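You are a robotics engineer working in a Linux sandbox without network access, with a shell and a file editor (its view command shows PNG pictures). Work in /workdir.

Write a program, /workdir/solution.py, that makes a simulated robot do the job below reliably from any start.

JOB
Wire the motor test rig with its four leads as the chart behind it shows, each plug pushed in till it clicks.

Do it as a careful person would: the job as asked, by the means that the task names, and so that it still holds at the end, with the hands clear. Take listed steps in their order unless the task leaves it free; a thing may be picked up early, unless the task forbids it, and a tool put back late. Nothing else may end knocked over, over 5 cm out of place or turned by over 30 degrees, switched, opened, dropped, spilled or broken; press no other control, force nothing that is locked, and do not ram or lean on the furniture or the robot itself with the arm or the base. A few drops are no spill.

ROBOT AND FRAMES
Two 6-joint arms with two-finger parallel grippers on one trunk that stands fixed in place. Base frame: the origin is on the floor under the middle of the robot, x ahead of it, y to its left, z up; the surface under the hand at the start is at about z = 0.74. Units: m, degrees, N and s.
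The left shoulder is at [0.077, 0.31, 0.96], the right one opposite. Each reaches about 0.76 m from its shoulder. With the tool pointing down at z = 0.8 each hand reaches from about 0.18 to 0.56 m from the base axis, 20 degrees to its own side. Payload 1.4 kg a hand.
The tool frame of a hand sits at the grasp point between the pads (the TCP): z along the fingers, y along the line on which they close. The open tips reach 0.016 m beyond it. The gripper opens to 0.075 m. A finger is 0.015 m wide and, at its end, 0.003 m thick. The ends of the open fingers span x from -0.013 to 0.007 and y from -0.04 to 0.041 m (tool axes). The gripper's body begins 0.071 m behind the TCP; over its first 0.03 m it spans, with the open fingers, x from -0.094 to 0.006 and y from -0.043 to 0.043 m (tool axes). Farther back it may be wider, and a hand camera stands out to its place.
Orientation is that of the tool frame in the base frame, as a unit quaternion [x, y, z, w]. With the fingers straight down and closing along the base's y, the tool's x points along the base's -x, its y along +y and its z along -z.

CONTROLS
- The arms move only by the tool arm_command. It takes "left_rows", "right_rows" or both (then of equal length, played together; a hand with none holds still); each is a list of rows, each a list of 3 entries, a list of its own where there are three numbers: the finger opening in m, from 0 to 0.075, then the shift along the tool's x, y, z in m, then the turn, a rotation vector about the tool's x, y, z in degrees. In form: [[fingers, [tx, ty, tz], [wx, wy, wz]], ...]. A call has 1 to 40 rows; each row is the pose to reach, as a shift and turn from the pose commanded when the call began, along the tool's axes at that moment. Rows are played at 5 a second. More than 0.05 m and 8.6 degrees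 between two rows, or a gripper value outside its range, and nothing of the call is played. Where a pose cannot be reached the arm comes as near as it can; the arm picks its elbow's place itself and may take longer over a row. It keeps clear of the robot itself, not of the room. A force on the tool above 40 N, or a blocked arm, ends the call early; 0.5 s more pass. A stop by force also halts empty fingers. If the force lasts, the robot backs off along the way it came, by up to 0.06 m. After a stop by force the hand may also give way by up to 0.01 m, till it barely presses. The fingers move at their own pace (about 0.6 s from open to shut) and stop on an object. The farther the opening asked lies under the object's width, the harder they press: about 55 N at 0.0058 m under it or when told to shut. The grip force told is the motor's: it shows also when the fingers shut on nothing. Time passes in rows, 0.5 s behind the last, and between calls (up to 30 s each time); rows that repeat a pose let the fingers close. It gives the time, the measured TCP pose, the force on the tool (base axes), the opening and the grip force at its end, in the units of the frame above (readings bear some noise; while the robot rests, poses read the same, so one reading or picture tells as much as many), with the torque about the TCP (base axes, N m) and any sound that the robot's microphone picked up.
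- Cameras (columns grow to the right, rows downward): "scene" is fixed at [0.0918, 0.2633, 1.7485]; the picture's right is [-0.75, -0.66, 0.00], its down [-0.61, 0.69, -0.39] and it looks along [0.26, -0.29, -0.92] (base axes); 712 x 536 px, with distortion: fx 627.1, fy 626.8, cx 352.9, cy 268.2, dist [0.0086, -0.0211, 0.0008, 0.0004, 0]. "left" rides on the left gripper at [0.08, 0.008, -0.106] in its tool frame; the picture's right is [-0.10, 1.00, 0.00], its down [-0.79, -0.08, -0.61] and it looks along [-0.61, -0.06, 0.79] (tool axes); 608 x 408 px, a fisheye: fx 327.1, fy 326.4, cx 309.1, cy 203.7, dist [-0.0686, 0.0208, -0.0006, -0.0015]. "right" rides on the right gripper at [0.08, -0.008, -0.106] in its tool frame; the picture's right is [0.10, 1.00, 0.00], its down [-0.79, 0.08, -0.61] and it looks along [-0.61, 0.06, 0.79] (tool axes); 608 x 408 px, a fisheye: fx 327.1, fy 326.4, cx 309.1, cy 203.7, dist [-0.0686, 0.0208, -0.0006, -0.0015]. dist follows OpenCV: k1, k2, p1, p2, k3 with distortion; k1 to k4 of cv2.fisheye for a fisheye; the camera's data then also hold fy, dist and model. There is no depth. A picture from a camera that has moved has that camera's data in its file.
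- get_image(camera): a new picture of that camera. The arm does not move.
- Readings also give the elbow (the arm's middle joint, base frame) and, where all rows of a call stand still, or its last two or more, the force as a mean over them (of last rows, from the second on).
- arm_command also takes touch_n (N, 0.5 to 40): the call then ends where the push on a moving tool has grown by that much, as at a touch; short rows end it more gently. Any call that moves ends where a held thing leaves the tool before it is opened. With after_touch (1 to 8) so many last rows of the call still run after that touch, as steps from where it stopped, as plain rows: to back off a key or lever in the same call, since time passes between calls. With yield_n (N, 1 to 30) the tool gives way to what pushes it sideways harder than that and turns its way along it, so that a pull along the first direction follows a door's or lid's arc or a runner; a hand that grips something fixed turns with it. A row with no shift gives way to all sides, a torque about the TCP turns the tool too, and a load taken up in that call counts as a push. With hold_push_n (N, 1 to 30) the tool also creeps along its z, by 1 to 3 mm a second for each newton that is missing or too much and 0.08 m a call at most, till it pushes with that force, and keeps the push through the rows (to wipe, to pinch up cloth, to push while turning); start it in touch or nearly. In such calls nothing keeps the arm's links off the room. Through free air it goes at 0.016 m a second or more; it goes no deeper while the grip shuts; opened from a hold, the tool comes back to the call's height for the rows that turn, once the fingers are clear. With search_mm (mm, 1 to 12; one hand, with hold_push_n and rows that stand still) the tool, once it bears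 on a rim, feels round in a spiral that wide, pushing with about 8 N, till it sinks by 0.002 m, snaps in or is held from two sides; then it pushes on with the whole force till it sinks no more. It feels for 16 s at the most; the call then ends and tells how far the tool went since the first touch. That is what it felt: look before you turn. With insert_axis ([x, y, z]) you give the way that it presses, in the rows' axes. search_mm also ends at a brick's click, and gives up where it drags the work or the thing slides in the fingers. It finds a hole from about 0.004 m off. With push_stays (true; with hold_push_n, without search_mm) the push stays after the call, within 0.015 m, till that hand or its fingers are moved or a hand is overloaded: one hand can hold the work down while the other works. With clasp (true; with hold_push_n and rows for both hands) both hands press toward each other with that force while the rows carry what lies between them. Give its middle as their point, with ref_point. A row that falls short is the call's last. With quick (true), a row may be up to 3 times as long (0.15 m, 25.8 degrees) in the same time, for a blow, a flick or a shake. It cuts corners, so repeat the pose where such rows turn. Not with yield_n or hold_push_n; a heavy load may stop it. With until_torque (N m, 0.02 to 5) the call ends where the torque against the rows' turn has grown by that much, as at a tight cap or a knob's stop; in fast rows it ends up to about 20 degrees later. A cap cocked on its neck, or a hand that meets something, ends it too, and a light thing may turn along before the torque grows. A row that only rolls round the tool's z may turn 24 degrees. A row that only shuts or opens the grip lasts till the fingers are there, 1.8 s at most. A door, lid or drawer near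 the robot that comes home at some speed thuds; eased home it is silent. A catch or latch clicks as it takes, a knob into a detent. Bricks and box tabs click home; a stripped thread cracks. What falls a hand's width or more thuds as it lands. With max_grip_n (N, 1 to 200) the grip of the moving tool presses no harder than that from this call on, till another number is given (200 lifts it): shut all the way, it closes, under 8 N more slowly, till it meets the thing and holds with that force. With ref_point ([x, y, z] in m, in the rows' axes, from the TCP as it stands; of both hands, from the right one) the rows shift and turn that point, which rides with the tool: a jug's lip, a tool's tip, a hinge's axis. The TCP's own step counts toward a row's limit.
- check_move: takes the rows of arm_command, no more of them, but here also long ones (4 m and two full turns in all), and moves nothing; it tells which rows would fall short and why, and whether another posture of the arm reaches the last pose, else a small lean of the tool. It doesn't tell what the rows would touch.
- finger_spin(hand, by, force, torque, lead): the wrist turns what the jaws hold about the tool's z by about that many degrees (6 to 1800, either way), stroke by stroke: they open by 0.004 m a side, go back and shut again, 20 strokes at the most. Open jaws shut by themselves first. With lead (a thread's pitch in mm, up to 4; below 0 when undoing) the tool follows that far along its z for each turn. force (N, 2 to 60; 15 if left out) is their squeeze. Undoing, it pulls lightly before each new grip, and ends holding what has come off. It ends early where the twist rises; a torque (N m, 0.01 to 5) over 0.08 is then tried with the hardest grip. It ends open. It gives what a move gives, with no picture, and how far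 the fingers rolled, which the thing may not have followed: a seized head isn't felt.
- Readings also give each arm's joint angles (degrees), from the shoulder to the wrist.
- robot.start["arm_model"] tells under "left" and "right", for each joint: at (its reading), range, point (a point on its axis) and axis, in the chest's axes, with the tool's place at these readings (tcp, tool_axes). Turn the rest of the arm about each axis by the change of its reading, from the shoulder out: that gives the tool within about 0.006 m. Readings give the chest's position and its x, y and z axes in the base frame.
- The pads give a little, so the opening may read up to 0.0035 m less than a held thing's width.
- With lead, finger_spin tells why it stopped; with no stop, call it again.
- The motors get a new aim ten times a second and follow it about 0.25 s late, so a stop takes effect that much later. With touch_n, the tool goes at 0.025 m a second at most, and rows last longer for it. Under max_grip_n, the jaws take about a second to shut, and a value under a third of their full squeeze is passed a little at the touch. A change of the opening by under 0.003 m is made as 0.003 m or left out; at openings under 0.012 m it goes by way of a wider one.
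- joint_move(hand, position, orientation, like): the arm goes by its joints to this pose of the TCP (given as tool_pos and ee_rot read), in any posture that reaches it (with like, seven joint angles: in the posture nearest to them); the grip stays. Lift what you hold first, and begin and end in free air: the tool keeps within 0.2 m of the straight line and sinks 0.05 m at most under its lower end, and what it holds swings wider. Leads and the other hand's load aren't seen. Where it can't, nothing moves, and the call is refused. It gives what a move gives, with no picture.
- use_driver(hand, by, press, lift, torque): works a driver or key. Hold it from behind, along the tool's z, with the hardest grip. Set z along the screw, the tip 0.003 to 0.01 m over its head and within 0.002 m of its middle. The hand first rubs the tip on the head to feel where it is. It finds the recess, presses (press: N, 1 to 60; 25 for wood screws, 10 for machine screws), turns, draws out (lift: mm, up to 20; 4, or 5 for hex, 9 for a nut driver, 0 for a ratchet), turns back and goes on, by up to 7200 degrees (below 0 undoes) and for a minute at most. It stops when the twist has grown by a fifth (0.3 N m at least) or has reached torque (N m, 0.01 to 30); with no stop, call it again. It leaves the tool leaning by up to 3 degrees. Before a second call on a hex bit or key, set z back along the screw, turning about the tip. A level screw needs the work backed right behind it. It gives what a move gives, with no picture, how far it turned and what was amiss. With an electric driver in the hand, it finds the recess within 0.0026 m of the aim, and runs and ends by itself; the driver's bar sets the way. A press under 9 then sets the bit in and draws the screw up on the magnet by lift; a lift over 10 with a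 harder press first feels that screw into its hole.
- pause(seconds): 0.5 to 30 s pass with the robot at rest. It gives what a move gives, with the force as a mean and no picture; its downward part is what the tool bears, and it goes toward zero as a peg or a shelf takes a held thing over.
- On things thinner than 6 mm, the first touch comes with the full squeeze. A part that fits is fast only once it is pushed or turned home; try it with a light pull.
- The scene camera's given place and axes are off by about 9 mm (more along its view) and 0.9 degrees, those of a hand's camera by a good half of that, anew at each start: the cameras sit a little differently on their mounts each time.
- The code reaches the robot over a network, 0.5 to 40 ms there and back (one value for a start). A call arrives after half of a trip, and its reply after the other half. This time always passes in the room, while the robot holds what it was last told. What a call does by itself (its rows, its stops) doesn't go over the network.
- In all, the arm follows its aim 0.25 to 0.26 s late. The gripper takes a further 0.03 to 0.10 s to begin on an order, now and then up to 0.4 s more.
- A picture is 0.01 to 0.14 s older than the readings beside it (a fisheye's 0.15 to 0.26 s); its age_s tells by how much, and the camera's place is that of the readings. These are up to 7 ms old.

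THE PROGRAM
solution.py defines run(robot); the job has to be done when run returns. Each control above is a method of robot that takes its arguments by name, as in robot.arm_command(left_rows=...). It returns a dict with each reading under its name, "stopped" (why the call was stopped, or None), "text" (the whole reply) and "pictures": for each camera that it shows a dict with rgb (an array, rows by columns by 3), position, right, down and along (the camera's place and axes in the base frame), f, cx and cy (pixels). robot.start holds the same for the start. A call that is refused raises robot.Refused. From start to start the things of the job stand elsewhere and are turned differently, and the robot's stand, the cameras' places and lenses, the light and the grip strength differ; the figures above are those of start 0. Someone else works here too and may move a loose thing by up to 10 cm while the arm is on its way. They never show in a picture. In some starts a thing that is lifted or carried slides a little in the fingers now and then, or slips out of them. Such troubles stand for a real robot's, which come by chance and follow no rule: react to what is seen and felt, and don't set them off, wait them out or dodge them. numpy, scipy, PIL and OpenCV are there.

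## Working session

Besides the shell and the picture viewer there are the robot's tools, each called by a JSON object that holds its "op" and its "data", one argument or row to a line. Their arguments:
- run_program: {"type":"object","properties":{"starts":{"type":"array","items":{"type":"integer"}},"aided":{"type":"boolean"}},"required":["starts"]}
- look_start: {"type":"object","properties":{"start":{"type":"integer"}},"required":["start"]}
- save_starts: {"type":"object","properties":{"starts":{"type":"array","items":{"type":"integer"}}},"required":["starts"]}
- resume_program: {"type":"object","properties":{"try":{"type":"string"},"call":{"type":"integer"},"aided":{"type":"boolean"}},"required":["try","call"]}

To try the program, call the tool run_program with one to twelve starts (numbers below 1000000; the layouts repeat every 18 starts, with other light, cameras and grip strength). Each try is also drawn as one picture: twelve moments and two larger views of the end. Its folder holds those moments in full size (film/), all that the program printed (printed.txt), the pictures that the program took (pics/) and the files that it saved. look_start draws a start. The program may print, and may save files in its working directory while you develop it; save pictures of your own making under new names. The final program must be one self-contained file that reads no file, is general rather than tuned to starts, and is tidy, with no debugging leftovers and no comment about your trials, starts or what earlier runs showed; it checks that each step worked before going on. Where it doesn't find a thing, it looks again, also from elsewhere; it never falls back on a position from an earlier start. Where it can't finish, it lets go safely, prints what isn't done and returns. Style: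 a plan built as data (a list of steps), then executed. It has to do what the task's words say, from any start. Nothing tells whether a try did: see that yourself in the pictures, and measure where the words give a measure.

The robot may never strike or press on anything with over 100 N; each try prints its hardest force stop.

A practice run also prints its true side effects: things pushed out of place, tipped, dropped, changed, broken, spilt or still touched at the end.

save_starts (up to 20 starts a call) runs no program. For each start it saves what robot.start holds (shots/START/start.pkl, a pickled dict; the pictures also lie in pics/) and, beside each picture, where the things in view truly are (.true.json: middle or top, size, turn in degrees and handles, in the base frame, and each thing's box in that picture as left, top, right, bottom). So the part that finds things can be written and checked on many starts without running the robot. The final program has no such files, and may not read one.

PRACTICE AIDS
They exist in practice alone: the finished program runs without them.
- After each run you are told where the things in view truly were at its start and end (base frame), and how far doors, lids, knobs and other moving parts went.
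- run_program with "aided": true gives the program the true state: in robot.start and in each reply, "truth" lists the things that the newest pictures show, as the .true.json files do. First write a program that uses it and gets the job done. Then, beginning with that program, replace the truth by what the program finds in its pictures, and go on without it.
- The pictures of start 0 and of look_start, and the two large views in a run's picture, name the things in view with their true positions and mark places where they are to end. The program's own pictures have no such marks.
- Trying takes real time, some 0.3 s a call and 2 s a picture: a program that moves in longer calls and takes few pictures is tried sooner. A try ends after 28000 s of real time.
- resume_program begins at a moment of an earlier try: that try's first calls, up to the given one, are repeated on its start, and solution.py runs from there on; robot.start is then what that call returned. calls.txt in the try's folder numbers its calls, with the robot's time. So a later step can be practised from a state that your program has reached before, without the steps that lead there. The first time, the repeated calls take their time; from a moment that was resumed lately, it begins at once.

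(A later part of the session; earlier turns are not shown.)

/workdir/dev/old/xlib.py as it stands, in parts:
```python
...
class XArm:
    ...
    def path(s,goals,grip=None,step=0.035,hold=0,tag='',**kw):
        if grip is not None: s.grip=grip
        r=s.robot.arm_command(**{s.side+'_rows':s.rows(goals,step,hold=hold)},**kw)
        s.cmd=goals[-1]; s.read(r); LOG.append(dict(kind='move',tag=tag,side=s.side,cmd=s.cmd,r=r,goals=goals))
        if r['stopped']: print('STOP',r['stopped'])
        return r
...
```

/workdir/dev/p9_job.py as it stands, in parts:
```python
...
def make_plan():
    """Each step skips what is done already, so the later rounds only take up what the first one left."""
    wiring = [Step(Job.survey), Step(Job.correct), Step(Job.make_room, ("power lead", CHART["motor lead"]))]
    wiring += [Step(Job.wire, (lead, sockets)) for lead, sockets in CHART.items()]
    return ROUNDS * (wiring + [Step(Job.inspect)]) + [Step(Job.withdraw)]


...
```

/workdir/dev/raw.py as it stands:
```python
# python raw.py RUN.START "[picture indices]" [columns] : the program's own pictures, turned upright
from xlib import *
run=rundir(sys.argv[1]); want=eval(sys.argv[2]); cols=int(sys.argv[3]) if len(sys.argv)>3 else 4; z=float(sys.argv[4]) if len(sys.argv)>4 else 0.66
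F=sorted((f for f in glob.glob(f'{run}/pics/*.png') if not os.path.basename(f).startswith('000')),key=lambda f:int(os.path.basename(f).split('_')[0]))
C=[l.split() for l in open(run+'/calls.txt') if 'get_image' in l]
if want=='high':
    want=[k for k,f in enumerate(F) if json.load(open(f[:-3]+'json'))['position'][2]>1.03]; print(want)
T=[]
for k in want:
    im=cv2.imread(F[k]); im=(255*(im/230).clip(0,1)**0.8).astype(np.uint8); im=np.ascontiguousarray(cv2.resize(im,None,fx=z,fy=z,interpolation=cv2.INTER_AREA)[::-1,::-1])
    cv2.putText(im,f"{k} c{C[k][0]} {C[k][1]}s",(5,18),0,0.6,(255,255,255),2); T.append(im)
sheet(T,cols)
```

{"op": "run_program", "data": {
  "starts": [2025,2026,2027,2028,2029,2030,2031,2032,2033]
}}

```text
start 2025: the program ran to its end; ended at 532 s after 298 calls; force stops 0; side effects: none; picture: runs/052_start2025/film.png
truly, at the start (base frame, m): red lead middle [0.288, -0.011, 0.743]; red lead plug middle [0.382, 0.044, 0.745], turned -76.0 degrees; red lead plug middle [0.396, -0.012, 0.745], turned -75.0 degrees; red lead middle [0.28, -0.143, 0.745]; red lead plug middle [0.387, -0.161, 0.746], turned -115.0 degrees; red lead plug middle [0.36, -0.217, 0.745], turned -117.0 degrees; blue lead middle [0.307, -0.11, 0.743]; blue lead plug middle [0.405, -0.059, 0.746], turned -77.0 degrees; blue lead plug middle [0.418, -0.116, 0.746], turned -80.0 degrees; black lead middle [0.271, 0.136, 0.743]; black lead plug middle [0.361, 0.196, 0.745], turned -72.0 degrees; black lead plug middle [0.379, 0.141, 0.745], turned -72.0 degrees; arm board middle [0.397, -0.425, 0.748], turned -90.0 degrees; orange motor arm middle [0.3, -0.423, 0.771], turned -88.0 degrees; blue motor arm middle [0.365, -0.423, 0.771],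 turned -89.0 degrees; orange motor arm middle [0.429, -0.423, 0.771], turned -91.0 degrees
truly, at the end (base frame, m): red lead middle [0.377, 0.117, 0.768]; red lead plug middle [0.477, 0.185, 0.782], turned -89.0 degrees; red lead plug middle [0.477, 0.051, 0.782], turned -90.0 degrees; red lead middle [0.375, -0.052, 0.77]; red lead plug middle [0.477, 0.001, 0.782], turned -90.0 degrees; red lead plug middle [0.477, -0.104, 0.782], turned -90.0 degrees; blue lead middle [0.38, 0.03, 0.769]; blue lead plug middle [0.479, 0.11, 0.782], turned -90.0 degrees; blue lead plug middle [0.479, -0.054, 0.782], turned -90.0 degrees; black lead middle [0.374, -0.192, 0.77]; black lead plug middle [0.477, -0.154, 0.782], turned -90.0 degrees; black lead plug middle [0.477, -0.23, 0.782], turned -90.0 degrees; orange motor arm middle [0.3, -0.423, 0.771], turned -88.0 degrees; blue motor arm middle [0.365, -0.423, 0.771], turned -89.0 degrees; orange motor arm middle [0.429, -0.423, 0.771], turned -91.0 degrees; arm board middle [0.397, -0.425, 0.748], turned -90.0 degrees
All eight plugs have clicked home.

start 2026: the program ran to its end; ended at 557 s after 300 calls; force stops 0; side effects: none; picture: runs/052_start2026/film.png
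truly, at the start (base frame, m): red lead middle [0.272, -0.013, 0.743]; red lead plug middle [0.353, 0.059, 0.745], turned -64.0 degrees; red lead plug middle [0.379, 0.007, 0.745], turned -64.0 degrees; red lead middle [0.292, -0.268, 0.743]; red lead plug middle [0.392, -0.226, 0.745], turned -83.0 degrees; red lead plug middle [0.399, -0.283, 0.745], turned -83.0 degrees; blue lead middle [0.325, -0.114, 0.743]; blue lead plug middle [0.43, -0.078, 0.746], turned -86.0 degrees; blue lead plug middle [0.434, -0.136, 0.746], turned -86.0 degrees; black lead middle [0.307, 0.178, 0.743]; black lead plug middle [0.41, 0.21, 0.745], turned -88.0 degrees; black lead plug middle [0.412, 0.152, 0.745], turned -88.0 degrees; arm board middle [0.397, -0.425, 0.748], turned -90.0 degrees; orange motor arm middle [0.3, -0.423, 0.771], turned -88.0 degrees; blue motor arm middle [0.365, -0.423, 0.771], turned -89.0 degrees; orange motor arm middle [0.429, -0.423, 0.771], turned -91.0 degrees
truly, at the end (base frame, m): red lead middle [0.377, 0.118, 0.769]; red lead plug middle [0.477, 0.185, 0.782], turned -90.0 degrees; red lead plug middle [0.477, 0.051, 0.782], turned -90.0 degrees; red lead middle [0.375, -0.052, 0.771]; red lead plug middle [0.477, 0.001, 0.782], turned -90.0 degrees; red lead plug middle [0.477, -0.104, 0.782], turned -90.0 degrees; blue lead middle [0.379, 0.03, 0.769]; blue lead plug middle [0.479, 0.11, 0.782], turned -90.0 degrees; blue lead plug middle [0.479, -0.054, 0.782], turned -90.0 degrees; black lead middle [0.374, -0.193, 0.771]; black lead plug middle [0.477, -0.154, 0.782], turned -90.0 degrees; black lead plug middle [0.477, -0.23, 0.782], turned -89.0 degrees; orange motor arm middle [0.3, -0.423, 0.771], turned -88.0 degrees;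 blue motor arm middle [0.365, -0.423, 0.771], turned -89.0 degrees; orange motor arm middle [0.429, -0.423, 0.771], turned -91.0 degrees; arm board middle [0.397, -0.425, 0.748], turned -90.0 degrees
All eight plugs have clicked home.

start 2027: the program ran to its end; ended at 563 s after 313 calls; force stops 0; side effects: none; picture: runs/052_start2027/film.png
truly, at the start (base frame, m): red lead middle [0.308, 0.076, 0.743]; red lead plug middle [0.418, 0.061, 0.745], turned -119.0 degrees; red lead plug middle [0.39, 0.01, 0.745], turned -119.0 degrees; red lead middle [0.299, -0.231, 0.743]; red lead plug middle [0.407, -0.237, 0.745], turned -109.0 degrees; red lead plug middle [0.389, -0.292, 0.745], turned -109.0 degrees; blue lead middle [0.292, -0.078, 0.743]; blue lead plug middle [0.395, -0.037, 0.746], turned -83.0 degrees; blue lead plug middle [0.402, -0.094, 0.746], turned -83.0 degrees; black lead middle [0.24, 0.156, 0.743]; black lead plug middle [0.347, 0.175, 0.745], turned -96.0 degrees; black lead plug middle [0.341, 0.117, 0.745], turned -96.0 degrees; arm board middle [0.397, -0.425, 0.748], turned -90.0 degrees; orange motor arm middle [0.3, -0.423, 0.771], turned -88.0 degrees; blue motor arm middle [0.365, -0.423, 0.771], turned -89.0 degrees; orange motor arm middle [0.429, -0.423, 0.771], turned -91.0 degrees
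truly, at the end (base frame, m): red lead middle [0.377, 0.112, 0.768]; red lead plug middle [0.477, 0.185, 0.782], turned -89.0 degrees; red lead plug middle [0.477, 0.051, 0.782], turned -90.0 degrees; red lead middle [0.375, -0.052, 0.772]; red lead plug middle [0.477, 0.001, 0.782], turned -90.0 degrees; red lead plug middle [0.477, -0.104, 0.782], turned -90.0 degrees; blue lead middle [0.379, 0.029, 0.769]; blue lead plug middle [0.479, 0.11, 0.782], turned -90.0 degrees; blue lead plug middle [0.479, -0.054, 0.782], turned -90.0 degrees; black lead middle [0.374, -0.192, 0.771]; black lead plug middle [0.477, -0.154, 0.782], turned -90.0 degrees; black lead plug middle [0.477, -0.23, 0.782], turned -90.0 degrees; orange motor arm middle [0.3, -0.423, 0.771], turned -88.0 degrees; blue motor arm middle [0.365, -0.423, 0.771], turned -89.0 degrees; orange motor arm middle [0.429, -0.423, 0.771], turned -91.0 degrees; arm board middle [0.397, -0.425, 0.748], turned -90.0 degrees
All eight plugs have clicked home.

start 2028: the program ran to its end; ended at 614 s after 333 calls; force stops 0; side effects: none; picture: runs/052_start2028/film.png
truly, at the start (base frame, m): red lead middle [0.304, -0.005, 0.743]; red lead plug middle [0.397, 0.048, 0.745], turned -75.0 degrees; red lead plug middle [0.411, -0.004, 0.745], turned -74.0 degrees; red lead middle [0.263, -0.217, 0.743]; red lead plug middle [0.369, -0.194, 0.745], turned -93.0 degrees; red lead plug middle [0.366, -0.251, 0.745], turned -93.0 degrees; blue lead middle [0.333, -0.088, 0.743]; blue lead plug middle [0.438, -0.052, 0.746], turned -81.0 degrees; blue lead plug middle [0.441, -0.109, 0.746], turned -88.0 degrees; black lead middle [0.302, 0.156, 0.743]; black lead plug middle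 [0.408, 0.176, 0.745], turned -95.0 degrees; black lead plug middle [0.403, 0.118, 0.745], turned -95.0 degrees; arm board middle [0.397, -0.425, 0.748], turned -90.0 degrees; orange motor arm middle [0.3, -0.423, 0.771], turned -88.0 degrees; blue motor arm middle [0.365, -0.423, 0.771], turned -89.0 degrees; orange motor arm middle [0.429, -0.423, 0.771], turned -91.0 degrees
truly, at the end (base frame, m): red lead middle [0.377, 0.118, 0.77]; red lead plug middle [0.477, 0.185, 0.782], turned -90.0 degrees; red lead plug middle [0.477, 0.051, 0.782], turned -90.0 degrees; red lead middle [0.375, -0.052, 0.771]; red lead plug middle [0.477, 0.001, 0.782], turned -90.0 degrees; red lead plug middle [0.477, -0.104, 0.782], turned -90.0 degrees; blue lead middle [0.379, 0.03, 0.77]; blue lead plug middle [0.479, 0.11, 0.782], turned -90.0 degrees; blue lead plug middle [0.479, -0.054, 0.782], turned -90.0 degrees; black lead middle [0.374, -0.192, 0.771]; black lead plug middle [0.477, -0.154, 0.782], turned -90.0 degrees; black lead plug middle [0.477, -0.23, 0.782], turned -90.0 degrees; orange motor arm middle [0.3, -0.423, 0.771], turned -88.0 degrees; blue motor arm middle [0.365, -0.423, 0.771], turned -89.0 degrees; orange motor arm middle [0.429, -0.423, 0.771], turned -91.0 degrees; arm board middle [0.397, -0.425, 0.748], turned -90.0 degrees
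Setback: the plug has swung round in the fingers
Setback: stopped in row 13 (left hand): the held thing left the tool; the commanded pose is now the measured one
All eight plugs have clicked home.

start 2029: the program ran to its end; ended at 557 s after 299 calls; force stops 0; side effects: none; picture: runs/052_start2029/film.png
truly, at the start (base frame, m): red lead middle [0.324, 0.015, 0.745]; red lead plug middle [0.427, 0.044, 0.745], turned -90.0 degrees; red lead plug middle [0.429, -0.013, 0.746], turned -90.0 degrees; red lead middle [0.256, -0.24, 0.743]; red lead plug middle [0.353, -0.192, 0.745], turned -80.0 degrees; red lead plug middle [0.364, -0.249, 0.745], turned -80.0 degrees; blue lead middle [0.303, -0.042, 0.743]; blue lead plug middle [0.411, -0.068, 0.746], turned -118.0 degrees; blue lead plug middle [0.383, -0.119, 0.746], turned -119.0 degrees; black lead middle [0.285, 0.135, 0.743]; black lead plug middle [0.392, 0.146, 0.745], turned -100.0 degrees; black lead plug middle [0.383, 0.089, 0.745], turned -100.0 degrees; arm board middle [0.397, -0.425, 0.748], turned -90.0 degrees; blue motor arm middle [0.365, -0.423, 0.771], turned -89.0 degrees; orange motor arm middle [0.3, -0.423, 0.771], turned -88.0 degrees; orange motor arm middle [0.429, -0.423, 0.771], turned -91.0 degrees
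truly, at the end (base frame, m): red lead middle [0.377, 0.118, 0.769]; red lead plug middle [0.477, 0.185, 0.782], turned -90.0 degrees; red lead plug middle [0.477, 0.051, 0.782], turned -90.0 degrees; red lead middle [0.375, -0.052, 0.771]; red lead plug middle [0.477, 0.001, 0.782], turned -90.0 degrees; red lead plug middle [0.477, -0.104, 0.782], turned -90.0 degrees; blue lead middle [0.379, 0.03, 0.769]; blue lead plug middle [0.479, 0.11, 0.782], turned -90.0 degrees; blue lead plug middle [0.479, -0.054, 0.782], turned -90.0 degrees; black lead middle [0.374, -0.192, 0.77]; black lead plug middle [0.477, -0.154, 0.782], turned -90.0 degrees; black lead plug middle [0.477, -0.23, 0.782], turned -90.0 degrees; orange motor arm middle [0.3, -0.423, 0.771], turned -88.0 degrees; blue motor arm middle [0.365, -0.423, 0.771], turned -89.0 degrees; orange motor arm middle [0.429, -0.423, 0.771], turned -91.0 degrees; arm board middle [0.397, -0.425, 0.748], turned -90.0 degrees
All eight plugs have clicked home.

start 2030: the program ran to its end; ended at 659 s after 371 calls; force stops 0; side effects: none; picture: runs/052_start2030/film.png
truly, at the start (base frame, m): red lead middle [0.305, 0.035, 0.743]; red lead plug middle [0.411, 0.058, 0.745], turned -93.0 degrees; red lead plug middle [0.408, 0.0, 0.745], turned -93.0 degrees; red lead middle [0.285, -0.252, 0.743]; red lead plug middle [0.354, -0.169, 0.745], turned -55.0 degrees; red lead plug middle [0.387, -0.216, 0.745], turned -55.0 degrees; blue lead middle [0.319, -0.124, 0.743]; blue lead plug middle [0.419, -0.077, 0.746], turned -80.0 degrees; blue lead plug middle [0.429, -0.134, 0.746], turned -80.0 degrees; black lead middle [0.328, 0.19, 0.743]; black lead plug middle [0.428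, 0.23, 0.745], turned -84.0 degrees; black lead plug middle [0.434, 0.173, 0.745], turned -84.0 degrees; arm board middle [0.397, -0.425, 0.748], turned -90.0 degrees; orange motor arm middle [0.3, -0.423, 0.771], turned -88.0 degrees; blue motor arm middle [0.365, -0.423, 0.771], turned -89.0 degrees; orange motor arm middle [0.429, -0.423, 0.771], turned -91.0 degrees
truly, at the end (base frame, m): red lead middle [0.377, 0.118, 0.768]; red lead plug middle [0.477, 0.185, 0.782], turned -90.0 degrees; red lead plug middle [0.477, 0.051, 0.782], turned -90.0 degrees; red lead middle [0.375, -0.054, 0.772]; red lead plug middle [0.477, 0.001, 0.782], turned -89.0 degrees; red lead plug middle [0.477, -0.104, 0.782], turned -90.0 degrees; blue lead middle [0.38, 0.029, 0.768]; blue lead plug middle [0.479, 0.11, 0.782], turned -90.0 degrees; blue lead plug middle [0.479, -0.054, 0.782], turned -90.0 degrees; black lead middle [0.374, -0.192, 0.77]; black lead plug middle [0.477, -0.154, 0.782], turned -90.0 degrees; black lead plug middle [0.477, -0.23, 0.782], turned -90.0 degrees; orange motor arm middle [0.3, -0.423, 0.771], turned -88.0 degrees; blue motor arm middle [0.365, -0.423, 0.771], turned -89.0 degrees; orange motor arm middle [0.429, -0.423, 0.771], turned -91.0 degrees; arm board middle [0.397, -0.425, 0.748], turned -90.0 degrees
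Setback: the plug has swung round in the fingers
All eight plugs have clicked home.

start 2031: the program ran to its end; ended at 531 s after 294 calls; force stops 0; side effects: none; picture: runs/052_start2031/film.png
truly, at the start (base frame, m): red lead middle [0.293, 0.036, 0.743]; red lead plug middle [0.402, 0.041, 0.745], turned -103.0 degrees; red lead plug middle [0.387, -0.015, 0.745], turned -102.0 degrees; red lead middle [0.311, -0.257, 0.743]; red lead plug middle [0.409, -0.211, 0.745], turned -80.0 degrees; red lead plug middle [0.419, -0.268, 0.745], turned -80.0 degrees; blue lead middle [0.312, -0.074, 0.743]; blue lead plug middle [0.422, -0.089, 0.746], turned -113.0 degrees; blue lead plug middle [0.399, -0.142, 0.746], turned -113.0 degrees; black lead middle [0.295, 0.139, 0.743]; black lead plug middle [0.383, 0.2, 0.745], turned -72.0 degrees; black lead plug middle [0.404, 0.146, 0.745], turned -71.0 degrees; arm board middle [0.397, -0.425, 0.748], turned -90.0 degrees; orange motor arm middle [0.3, -0.423, 0.771], turned -88.0 degrees; blue motor arm middle [0.365, -0.423, 0.771], turned -89.0 degrees; orange motor arm middle [0.429, -0.423, 0.771], turned -91.0 degrees
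truly, at the end (base frame, m): red lead middle [0.377, 0.118, 0.769]; red lead plug middle [0.477, 0.185, 0.782], turned -90.0 degrees; red lead plug middle [0.477, 0.051, 0.782], turned -90.0 degrees; red lead middle [0.375, -0.052, 0.771]; red lead plug middle [0.477, 0.001, 0.782], turned -90.0 degrees; red lead plug middle [0.477, -0.104, 0.782], turned -90.0 degrees; blue lead middle [0.379, 0.029, 0.77]; blue lead plug middle [0.479, 0.11, 0.782], turned -90.0 degrees; blue lead plug middle [0.479, -0.054, 0.782], turned -90.0 degrees; black lead middle [0.374, -0.192, 0.77]; black lead plug middle [0.477, -0.154, 0.782], turned -90.0 degrees; black lead plug middle [0.477, -0.23, 0.782], turned -90.0 degrees; orange motor arm middle [0.3, -0.423, 0.771], turned -88.0 degrees; blue motor arm middle [0.365, -0.423, 0.771], turned -89.0 degrees; orange motor arm middle [0.429, -0.423, 0.771], turned -91.0 degrees; arm board middle [0.397, -0.425, 0.748], turned -90.0 degrees
All eight plugs have clicked home.

start 2032: the program ran to its end; ended at 631 s after 347 calls; force stops 0; side effects: none; picture: runs/052_start2032/film.png
truly, at the start (base frame, m): red lead middle [0.352, 0.115, 0.743]; red lead plug middle [0.457, 0.144, 0.745], turned -91.0 degrees; red lead plug middle [0.456, 0.086, 0.745], turned -90.0 degrees; red lead middle [0.307, -0.072, 0.745]; red lead plug middle [0.415, -0.081, 0.746], turned -110.0 degrees; red lead plug middle [0.393, -0.138, 0.745], turned -112.0 degrees; blue lead middle [0.337, -0.043, 0.743]; blue lead plug middle [0.421, 0.03, 0.746], turned -64.0 degrees; blue lead plug middle [0.446, -0.022, 0.746], turned -64.0 degrees; black lead middle [0.376, 0.265, 0.743]; black lead plug middle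 [0.479, 0.301, 0.745], turned -87.0 degrees; black lead plug middle [0.482, 0.243, 0.745], turned -86.0 degrees; orange motor arm middle [0.35, -0.323, 0.771], turned -88.0 degrees; arm board middle [0.447, -0.325, 0.748], turned -90.0 degrees; blue motor arm middle [0.415, -0.323, 0.771], turned -89.0 degrees; orange motor arm middle [0.479, -0.323, 0.771], turned -91.0 degrees
truly, at the end (base frame, m): red lead middle [0.427, 0.217, 0.768]; red lead plug middle [0.527, 0.285, 0.782], turned -89.0 degrees; red lead plug middle [0.527, 0.151, 0.782], turned -90.0 degrees; red lead middle [0.425, 0.048, 0.771]; red lead plug middle [0.527, 0.101, 0.782], turned -90.0 degrees; red lead plug middle [0.527, -0.004, 0.782], turned -90.0 degrees; blue lead middle [0.429, 0.13, 0.769]; blue lead plug middle [0.529, 0.21, 0.782], turned -90.0 degrees; blue lead plug middle [0.529, 0.046, 0.782], turned -90.0 degrees; black lead middle [0.424, -0.092, 0.77]; black lead plug middle [0.527, -0.054, 0.782], turned -90.0 degrees; black lead plug middle [0.527, -0.13, 0.782], turned -90.0 degrees; orange motor arm middle [0.35, -0.323, 0.771], turned -88.0 degrees; blue motor arm middle [0.415, -0.323, 0.771], turned -89.0 degrees; orange motor arm middle [0.479, -0.323, 0.771], turned -91.0 degrees; arm board middle [0.447, -0.325, 0.748], turned -90.0 degrees
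Setback: the plug has swung round in the fingers
All eight plugs have clicked home.

start 2033: the program ran to its end; ended at 589 s after 319 calls; force stops 1, the hardest at 40 N; side effects: none; picture: runs/052_start2033/film.png
truly, at the start (base frame, m): red lead middle [0.294, -0.001, 0.743]; red lead plug middle [0.396, 0.034, 0.745], turned -87.0 degrees; red lead plug middle [0.4, -0.024, 0.745], turned -87.0 degrees; red lead middle [0.311, -0.227, 0.743]; red lead plug middle [0.402, -0.168, 0.745], turned -72.0 degrees; red lead plug middle [0.419, -0.223, 0.745], turned -72.0 degrees; blue lead middle [0.31, -0.093, 0.743]; blue lead plug middle [0.417, -0.063, 0.746], turned -89.0 degrees; blue lead plug middle [0.418, -0.121, 0.746], turned -89.0 degrees; black lead middle [0.287, 0.224, 0.743]; black lead plug middle [0.395, 0.219, 0.745], turned -108.0 degrees; black lead plug middle [0.376, 0.164, 0.745], turned -108.0 degrees; arm board middle [0.397, -0.425, 0.748], turned -90.0 degrees; orange motor arm middle [0.3, -0.423, 0.771], turned -88.0 degrees; blue motor arm middle [0.365, -0.423, 0.771], turned -89.0 degrees; orange motor arm middle [0.429, -0.423, 0.771], turned -91.0 degrees
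truly, at the end (base frame, m): red lead middle [0.377, 0.118, 0.768]; red lead plug middle [0.477, 0.185, 0.782], turned -90.0 degrees; red lead plug middle [0.477, 0.051, 0.782], turned -90.0 degrees; red lead middle [0.375, -0.052, 0.771]; red lead plug middle [0.477, 0.001, 0.782], turned -90.0 degrees; red lead plug middle [0.477, -0.104, 0.782], turned -90.0 degrees; blue lead middle [0.38, 0.03, 0.769]; blue lead plug middle [0.479, 0.11, 0.782], turned -90.0 degrees; blue lead plug middle [0.479, -0.054, 0.782], turned -90.0 degrees; black lead middle [0.374, -0.192, 0.77]; black lead plug middle [0.477, -0.154, 0.782], turned -90.0 degrees; black lead plug middle [0.477, -0.23, 0.782], turned -90.0 degrees; orange motor arm middle [0.3, -0.423, 0.771], turned -88.0 degrees; blue motor arm middle [0.365, -0.423, 0.771], turned -89.0 degrees; orange motor arm middle [0.429, -0.423, 0.771], turned -91.0 degrees; arm board middle [0.397, -0.425, 0.748], turned -90.0 degrees
Setback: stopped in row 4 (right hand): the force on the tool passed its limit at 40 N (the readings are from after the stop); the commanded pose is now the measured one
All eight plugs have clicked home.
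```

```bash
cd /workdir/runs/052_start2033; ls film | head -20 | tr '\n' ' '; echo; python - <<'E'
import glob,json,os
F=sorted((f for f in glob.glob('pics/*.json') if not os.path.basename(f).startswith('000')),key=lambda f:int(os.path.basename(f).split('_')[0]))
C=[l.split() for l in open('calls.txt') if 'get_image' in l]
s=''
for k,(f,c) in enumerate(zip(F,C)):
    p=json.load(open(f))['position']
    if 'right' in f: s+=f"{k}:c{c[0]}({p[1]*1000:.0f},{p[2]*1000:.0f}) "
print(s)
E
```

```text
00_0s.png 01_34s.png 02_66s.png 03_93s.png 04_125s.png 05_162s.png 06_195s.png 07_246s.png 08_307s.png 09_384s.png 10_475s.png 11_589s.png 
0:c5(-159,1074) 2:c11(-117,1076) 4:c17(-268,890) 5:c21(-268,833) 6:c23(-266,818) 7:c27(-274,839) 8:c32(-256,1076) 9:c34(-209,908) 10:c36(-211,836) 11:c38(-207,816) 12:c42(-215,837) 13:c47(-252,1073) 15:c53(170,890) 16:c56(178,808) 17:c58(179,795) 18:c63(-236,824) 19:c65(-239,819) 20:c67(-240,823) 21:c69(-239,823) 22:c71(-239,822) 23:c73(-239,823) 24:c75(-240,823) 25:c77(-241,822) 26:c79(-241,820) 27:c81(-241,823) 28:c86(-56,1073) 29:c88(-218,868) 30:c91(-214,820) 31:c93(-213,807) 32:c97(-159,843) 33:c99(-166,839) 34:c101(-163,841) 35:c103(-164,841) 36:c105(-165,840) 37:c107(-166,840) 38:c109(-165,842) 75:c204(-98,1075) 76:c206(26,868) 77:c209(32,808) 78:c211(32,794) 79:c215(-61,829) 80:c217(-62,827) 81:c219(-62,827) 82:c221(-62,825) 83:c223(-61,826) 84:c225(-62,828) 85:c229(-193,1079) 86:c231(-217,882) 87:c236(-218,802) 88:c242(-195,1077) 89:c244(-217,895) 90:c249(-217,818) 91:c251(-217,806) 92:c254(-217,838) 93:c257(-6,846) 94:c259(-7,848) 95:c261(-9,846) 96:c263(-8,849) 97:c265(-8,848) 98:c267(-8,847) 99:c269(-8,848) 100:c273(-210,1081) 101:c275(-80,868) 102:c280(-95,834) 103:c282(-95,821) 104:c285(-94,858) 105:c288(-109,805) 106:c290(-106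,811) 107:c292(-114,806) 108:c294(-112,809) 109:c296(-112,808) 110:c298(-111,809) 111:c300(-111,808) 112:c302(-112,809) 116:c314(-162,1081) 117:c316(-114,1078) 118:c318(-216,1076) 
```

```bash
cd /workdir/dev; sed -n 229,246p ../runs/052_start2033/calls.txt | tr '\n' ';'; python raw.py 52.2033 "[85,86,87,88,90,91]" 3 0.62
```

```text
229 423.6 s get_image;230 427.9 s arm_command;231 427.9 s get_image;232 430.6 s arm_command;233 431.5 s arm_command;234 433.4 s arm_command;235 434.6 s arm_command;236 434.6 s get_image;237 436.4 s arm_command;238 437.8 s arm_command;239 439.3 s arm_command;240 442.9 s arm_command;241 443.6 s joint_move;242 443.6 s get_image;243 447.6 s arm_command;244 447.6 s get_image;245 450.7 s arm_command;246 451.6 s arm_command;
```

View /workdir/view/a.png

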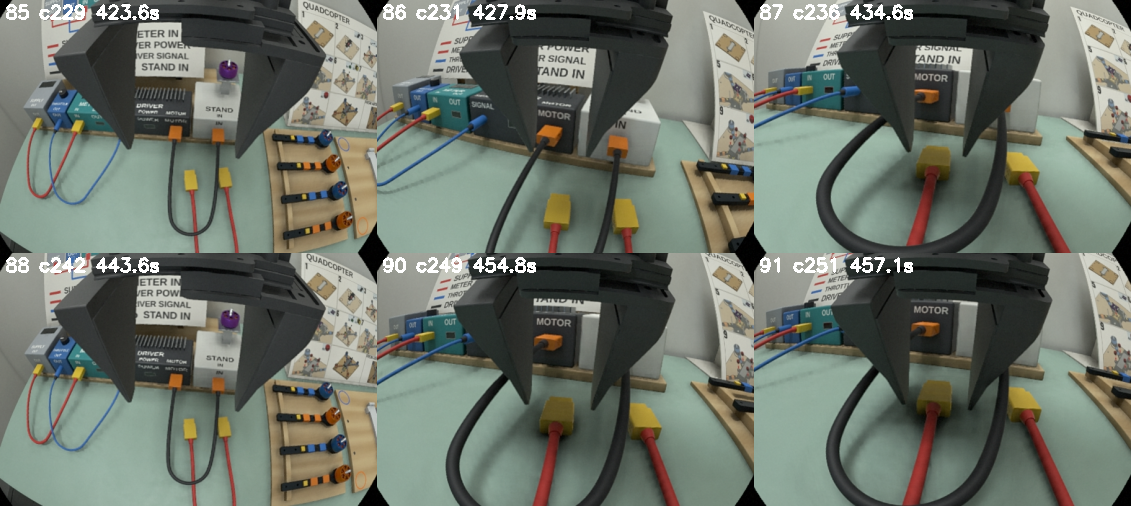

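```bash
cd /workdir && cat > solution.py <<'E'
def run(robot):
    s = robot.start
    print(s["text"][:900])
    for t in s.get("truth", []):
        print(str(t)[:110])
E
```

```text
(no output)
```

{"op": "resume_program", "data": {
  "try": "runs/052_start2033",
  "call": 237,
  "aided": true
}}

```text
start 2033: the program ran to its end; ended at 436 s after 0 calls; force stops 1, the hardest at 40 N; side effects: rig motor lead is still touched; picture: runs/053_start2033/film.png
truly, at the start (base frame, m): red lead middle [0.294, -0.001, 0.743]; red lead plug middle [0.396, 0.034, 0.745], turned -87.0 degrees; red lead plug middle [0.4, -0.024, 0.745], turned -87.0 degrees; red lead middle [0.311, -0.227, 0.743]; red lead plug middle [0.402, -0.168, 0.745], turned -72.0 degrees; red lead plug middle [0.419, -0.223, 0.745], turned -72.0 degrees; blue lead middle [0.31, -0.093, 0.743]; blue lead plug middle [0.417, -0.063, 0.746], turned -89.0 degrees; blue lead plug middle [0.418, -0.121, 0.746], turned -89.0 degrees; black lead middle [0.287, 0.224, 0.743]; black lead plug middle [0.395, 0.219, 0.745], turned -108.0 degrees; black lead plug middle [0.376, 0.164, 0.745], turned -108.0 degrees; arm board middle [0.397, -0.425, 0.748], turned -90.0 degrees; orange motor arm middle [0.3, -0.423, 0.771], turned -88.0 degrees; blue motor arm middle [0.365, -0.423, 0.771], turned -89.0 degrees; orange motor arm middle [0.429, -0.423, 0.771], turned -91.0 degrees
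truly, at the end (base frame, m): red lead middle [0.377, 0.118, 0.768]; red lead plug middle [0.477, 0.185, 0.782], turned -90.0 degrees; red lead plug middle [0.477, 0.051, 0.782], turned -90.0 degrees; red lead middle [0.301, -0.234, 0.743]; red lead plug middle [0.4, -0.187, 0.745], turned -80.0 degrees; red lead plug middle [0.408, -0.247, 0.745], turned -81.0 degrees; blue lead middle [0.38, 0.03, 0.769]; blue lead plug middle [0.479, 0.11, 0.782], turned -90.0 degrees; blue lead plug middle [0.479, -0.054, 0.782], turned -90.0 degrees; black lead middle [0.374, -0.192, 0.77]; black lead plug middle [0.477, -0.154, 0.782], turned -90.0 degrees; black lead plug middle [0.477, -0.23, 0.782], turned -90.0 degrees; arm board middle [0.397, -0.425, 0.748], turned -90.0 degrees; blue motor arm middle [0.365, -0.423, 0.771], turned -89.0 degrees; orange motor arm middle [0.429, -0.423, 0.771], turned -91.0 degrees; orange motor arm middle [0.3, -0.423, 0.771], turned -88.0 degrees
torque: [0.0, -0.01, 0.0]
left_opening: 0.0245
left_gripper_force: 0.1
left_joint angles: [-30.7, 8.0, 0.0, 92.4, 75.3, 86.5, -31.7]
left_elbow: [0.109, 0.329, 1.2211]
right_tool_pos: [0.3877, -0.1885, 0.7574]
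right_ee_rot: [-0.086, 0.94, 0.027, 0.329]
right_ft_force: [-1.6, -0.8, 1.8]
right_mean force: [-1.13, -0.77, 8.21]
right_wrist_torque: [0.16, 0.03, 0.05]
right_opening: 0.0338
right_gripper_force: 0.0
right_joint angles: [21.1, 23.7, 0.0, 145.2, -27.0, 96.9, 8.2]
right_elbow: [0.1779, -0.2551, 1.2021]
right joints allow a turn about the tool's z of: [110.0, -130.0]
chest position: [-0.0001, 0.0, 0.96]
chest axes: [[1.0, 0.0, 0.0001], [0.0, 1.0, 0.0], [-0.0001, 0.0, 1.0]]
stops so far: 6, the hardest at 40 N
{'name': 'red lead', 'centre': [0.377, 0.118, 0.768], 'corners': [[0.455, 0.185, 0.781], [0.327, 0.146, 0.756]
{'name': 'red lead plug', 'centre': [0.477, 0.185, 0.782], 'size': [0.021, 0.011, 0.046], 'yaw': -90.0, 'tilt'
{'name': 'red lead plug', 'centre': [0.477, 0.051, 0.782], 'size': [0.021, 0.011, 0.046], 'yaw': -90.0, 'tilt'
{'name': 'red lead', 'centre': [0.301, -0.234, 0.743], 'corners': [[0.378, -0.191, 0.745], [0.238, -0.222, 0.7
{'name': 'red lead plug', 'centre': [0.4, -0.187, 0.745], 'size': [0.021, 0.011, 0.046], 'yaw': -80.0, 'tilt':
{'name': 'red lead plug', 'centre': [0.408, -0.247, 0.745], 'size': [0.021, 0.011, 0.046], 'yaw': -81.0, 'tilt
{'name': 'blue lead', 'centre': [0.38, 0.03, 0.769], 'corners': [[0.455, 0.11, 0.782], [0.333, 0.062, 0.763], 
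{'name': 'blue lead plug', 'centre': [0.479, 0.11, 0.782], 'size': [0.012, 0.012, 0.05], 'yaw': -90.0, 'tilt':
{'name': 'blue lead plug', 'centre': [0.479, -0.054, 0.782], 'size': [0.012, 0.012, 0.05], 'yaw': -90.0, 'tilt
{'name': 'black lead', 'centre': [0.374, -0.192, 0.77], 'corners': [[0.455, -0.154, 0.782], [0.315, -0.17, 0.7
{'name': 'black lead plug', 'centre': [0.477, -0.154, 0.782], 'size': [0.021, 0.011, 0.046], 'yaw': -90.0, 'ti
{'name': 'black lead plug', 'centre': [0.477, -0.23, 0.782], 'size': [0.021, 0.011, 0.046], 'yaw': -90.0, 'til
{'name': 'arm board', 'centre': [0.397, -0.425, 0.748], 'size': [0.18, 0.27, 0.017], 'yaw': -90.0, 'tilt': 0, 
{'name': 'blue motor arm', 'centre': [0.365, -0.423, 0.771], 'size': [0.153, 0.034, 0.051], 'yaw': -89.0, 'til
{'name': 'orange motor arm', 'centre': [0.429, -0.423, 0.771], 'size': [0.153, 0.034, 0.051], 'yaw': -91.0, 't
{'name': 'orange motor arm', 'centre': [0.3, -0.423, 0.771], 'size': [0.153, 0.034, 0.051], 'yaw': -88.0, 'til
```

```bash
cd /workdir && cp dev/old/solution_051.py solution.py && cmp solution.py dev/old/solution_051.py && echo restored
```

```text
restored
```

```bash
cd /workdir && cmp solution.py runs/052_start2033/solution.py && cmp solution.py runs/051_start2016/solution.py && python -c "import solution; print('ok', len(solution.make_plan()), 'steps')" && wc -l solution.py && grep -h Setback runs/05[12]_start*/printed.txt | cut -c1-90 | sort | uniq -c; rm -rf __pycache__
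```

```text
ok 25 steps
2093 solution.py
      1 Setback: stopped in row 13 (left hand): the held thing left the tool; the commanded pose i
      1 Setback: stopped in row 4 (right hand): the force on the tool passed its limit at 40 N (th
      4 Setback: the plug has swung round in the fingers
```

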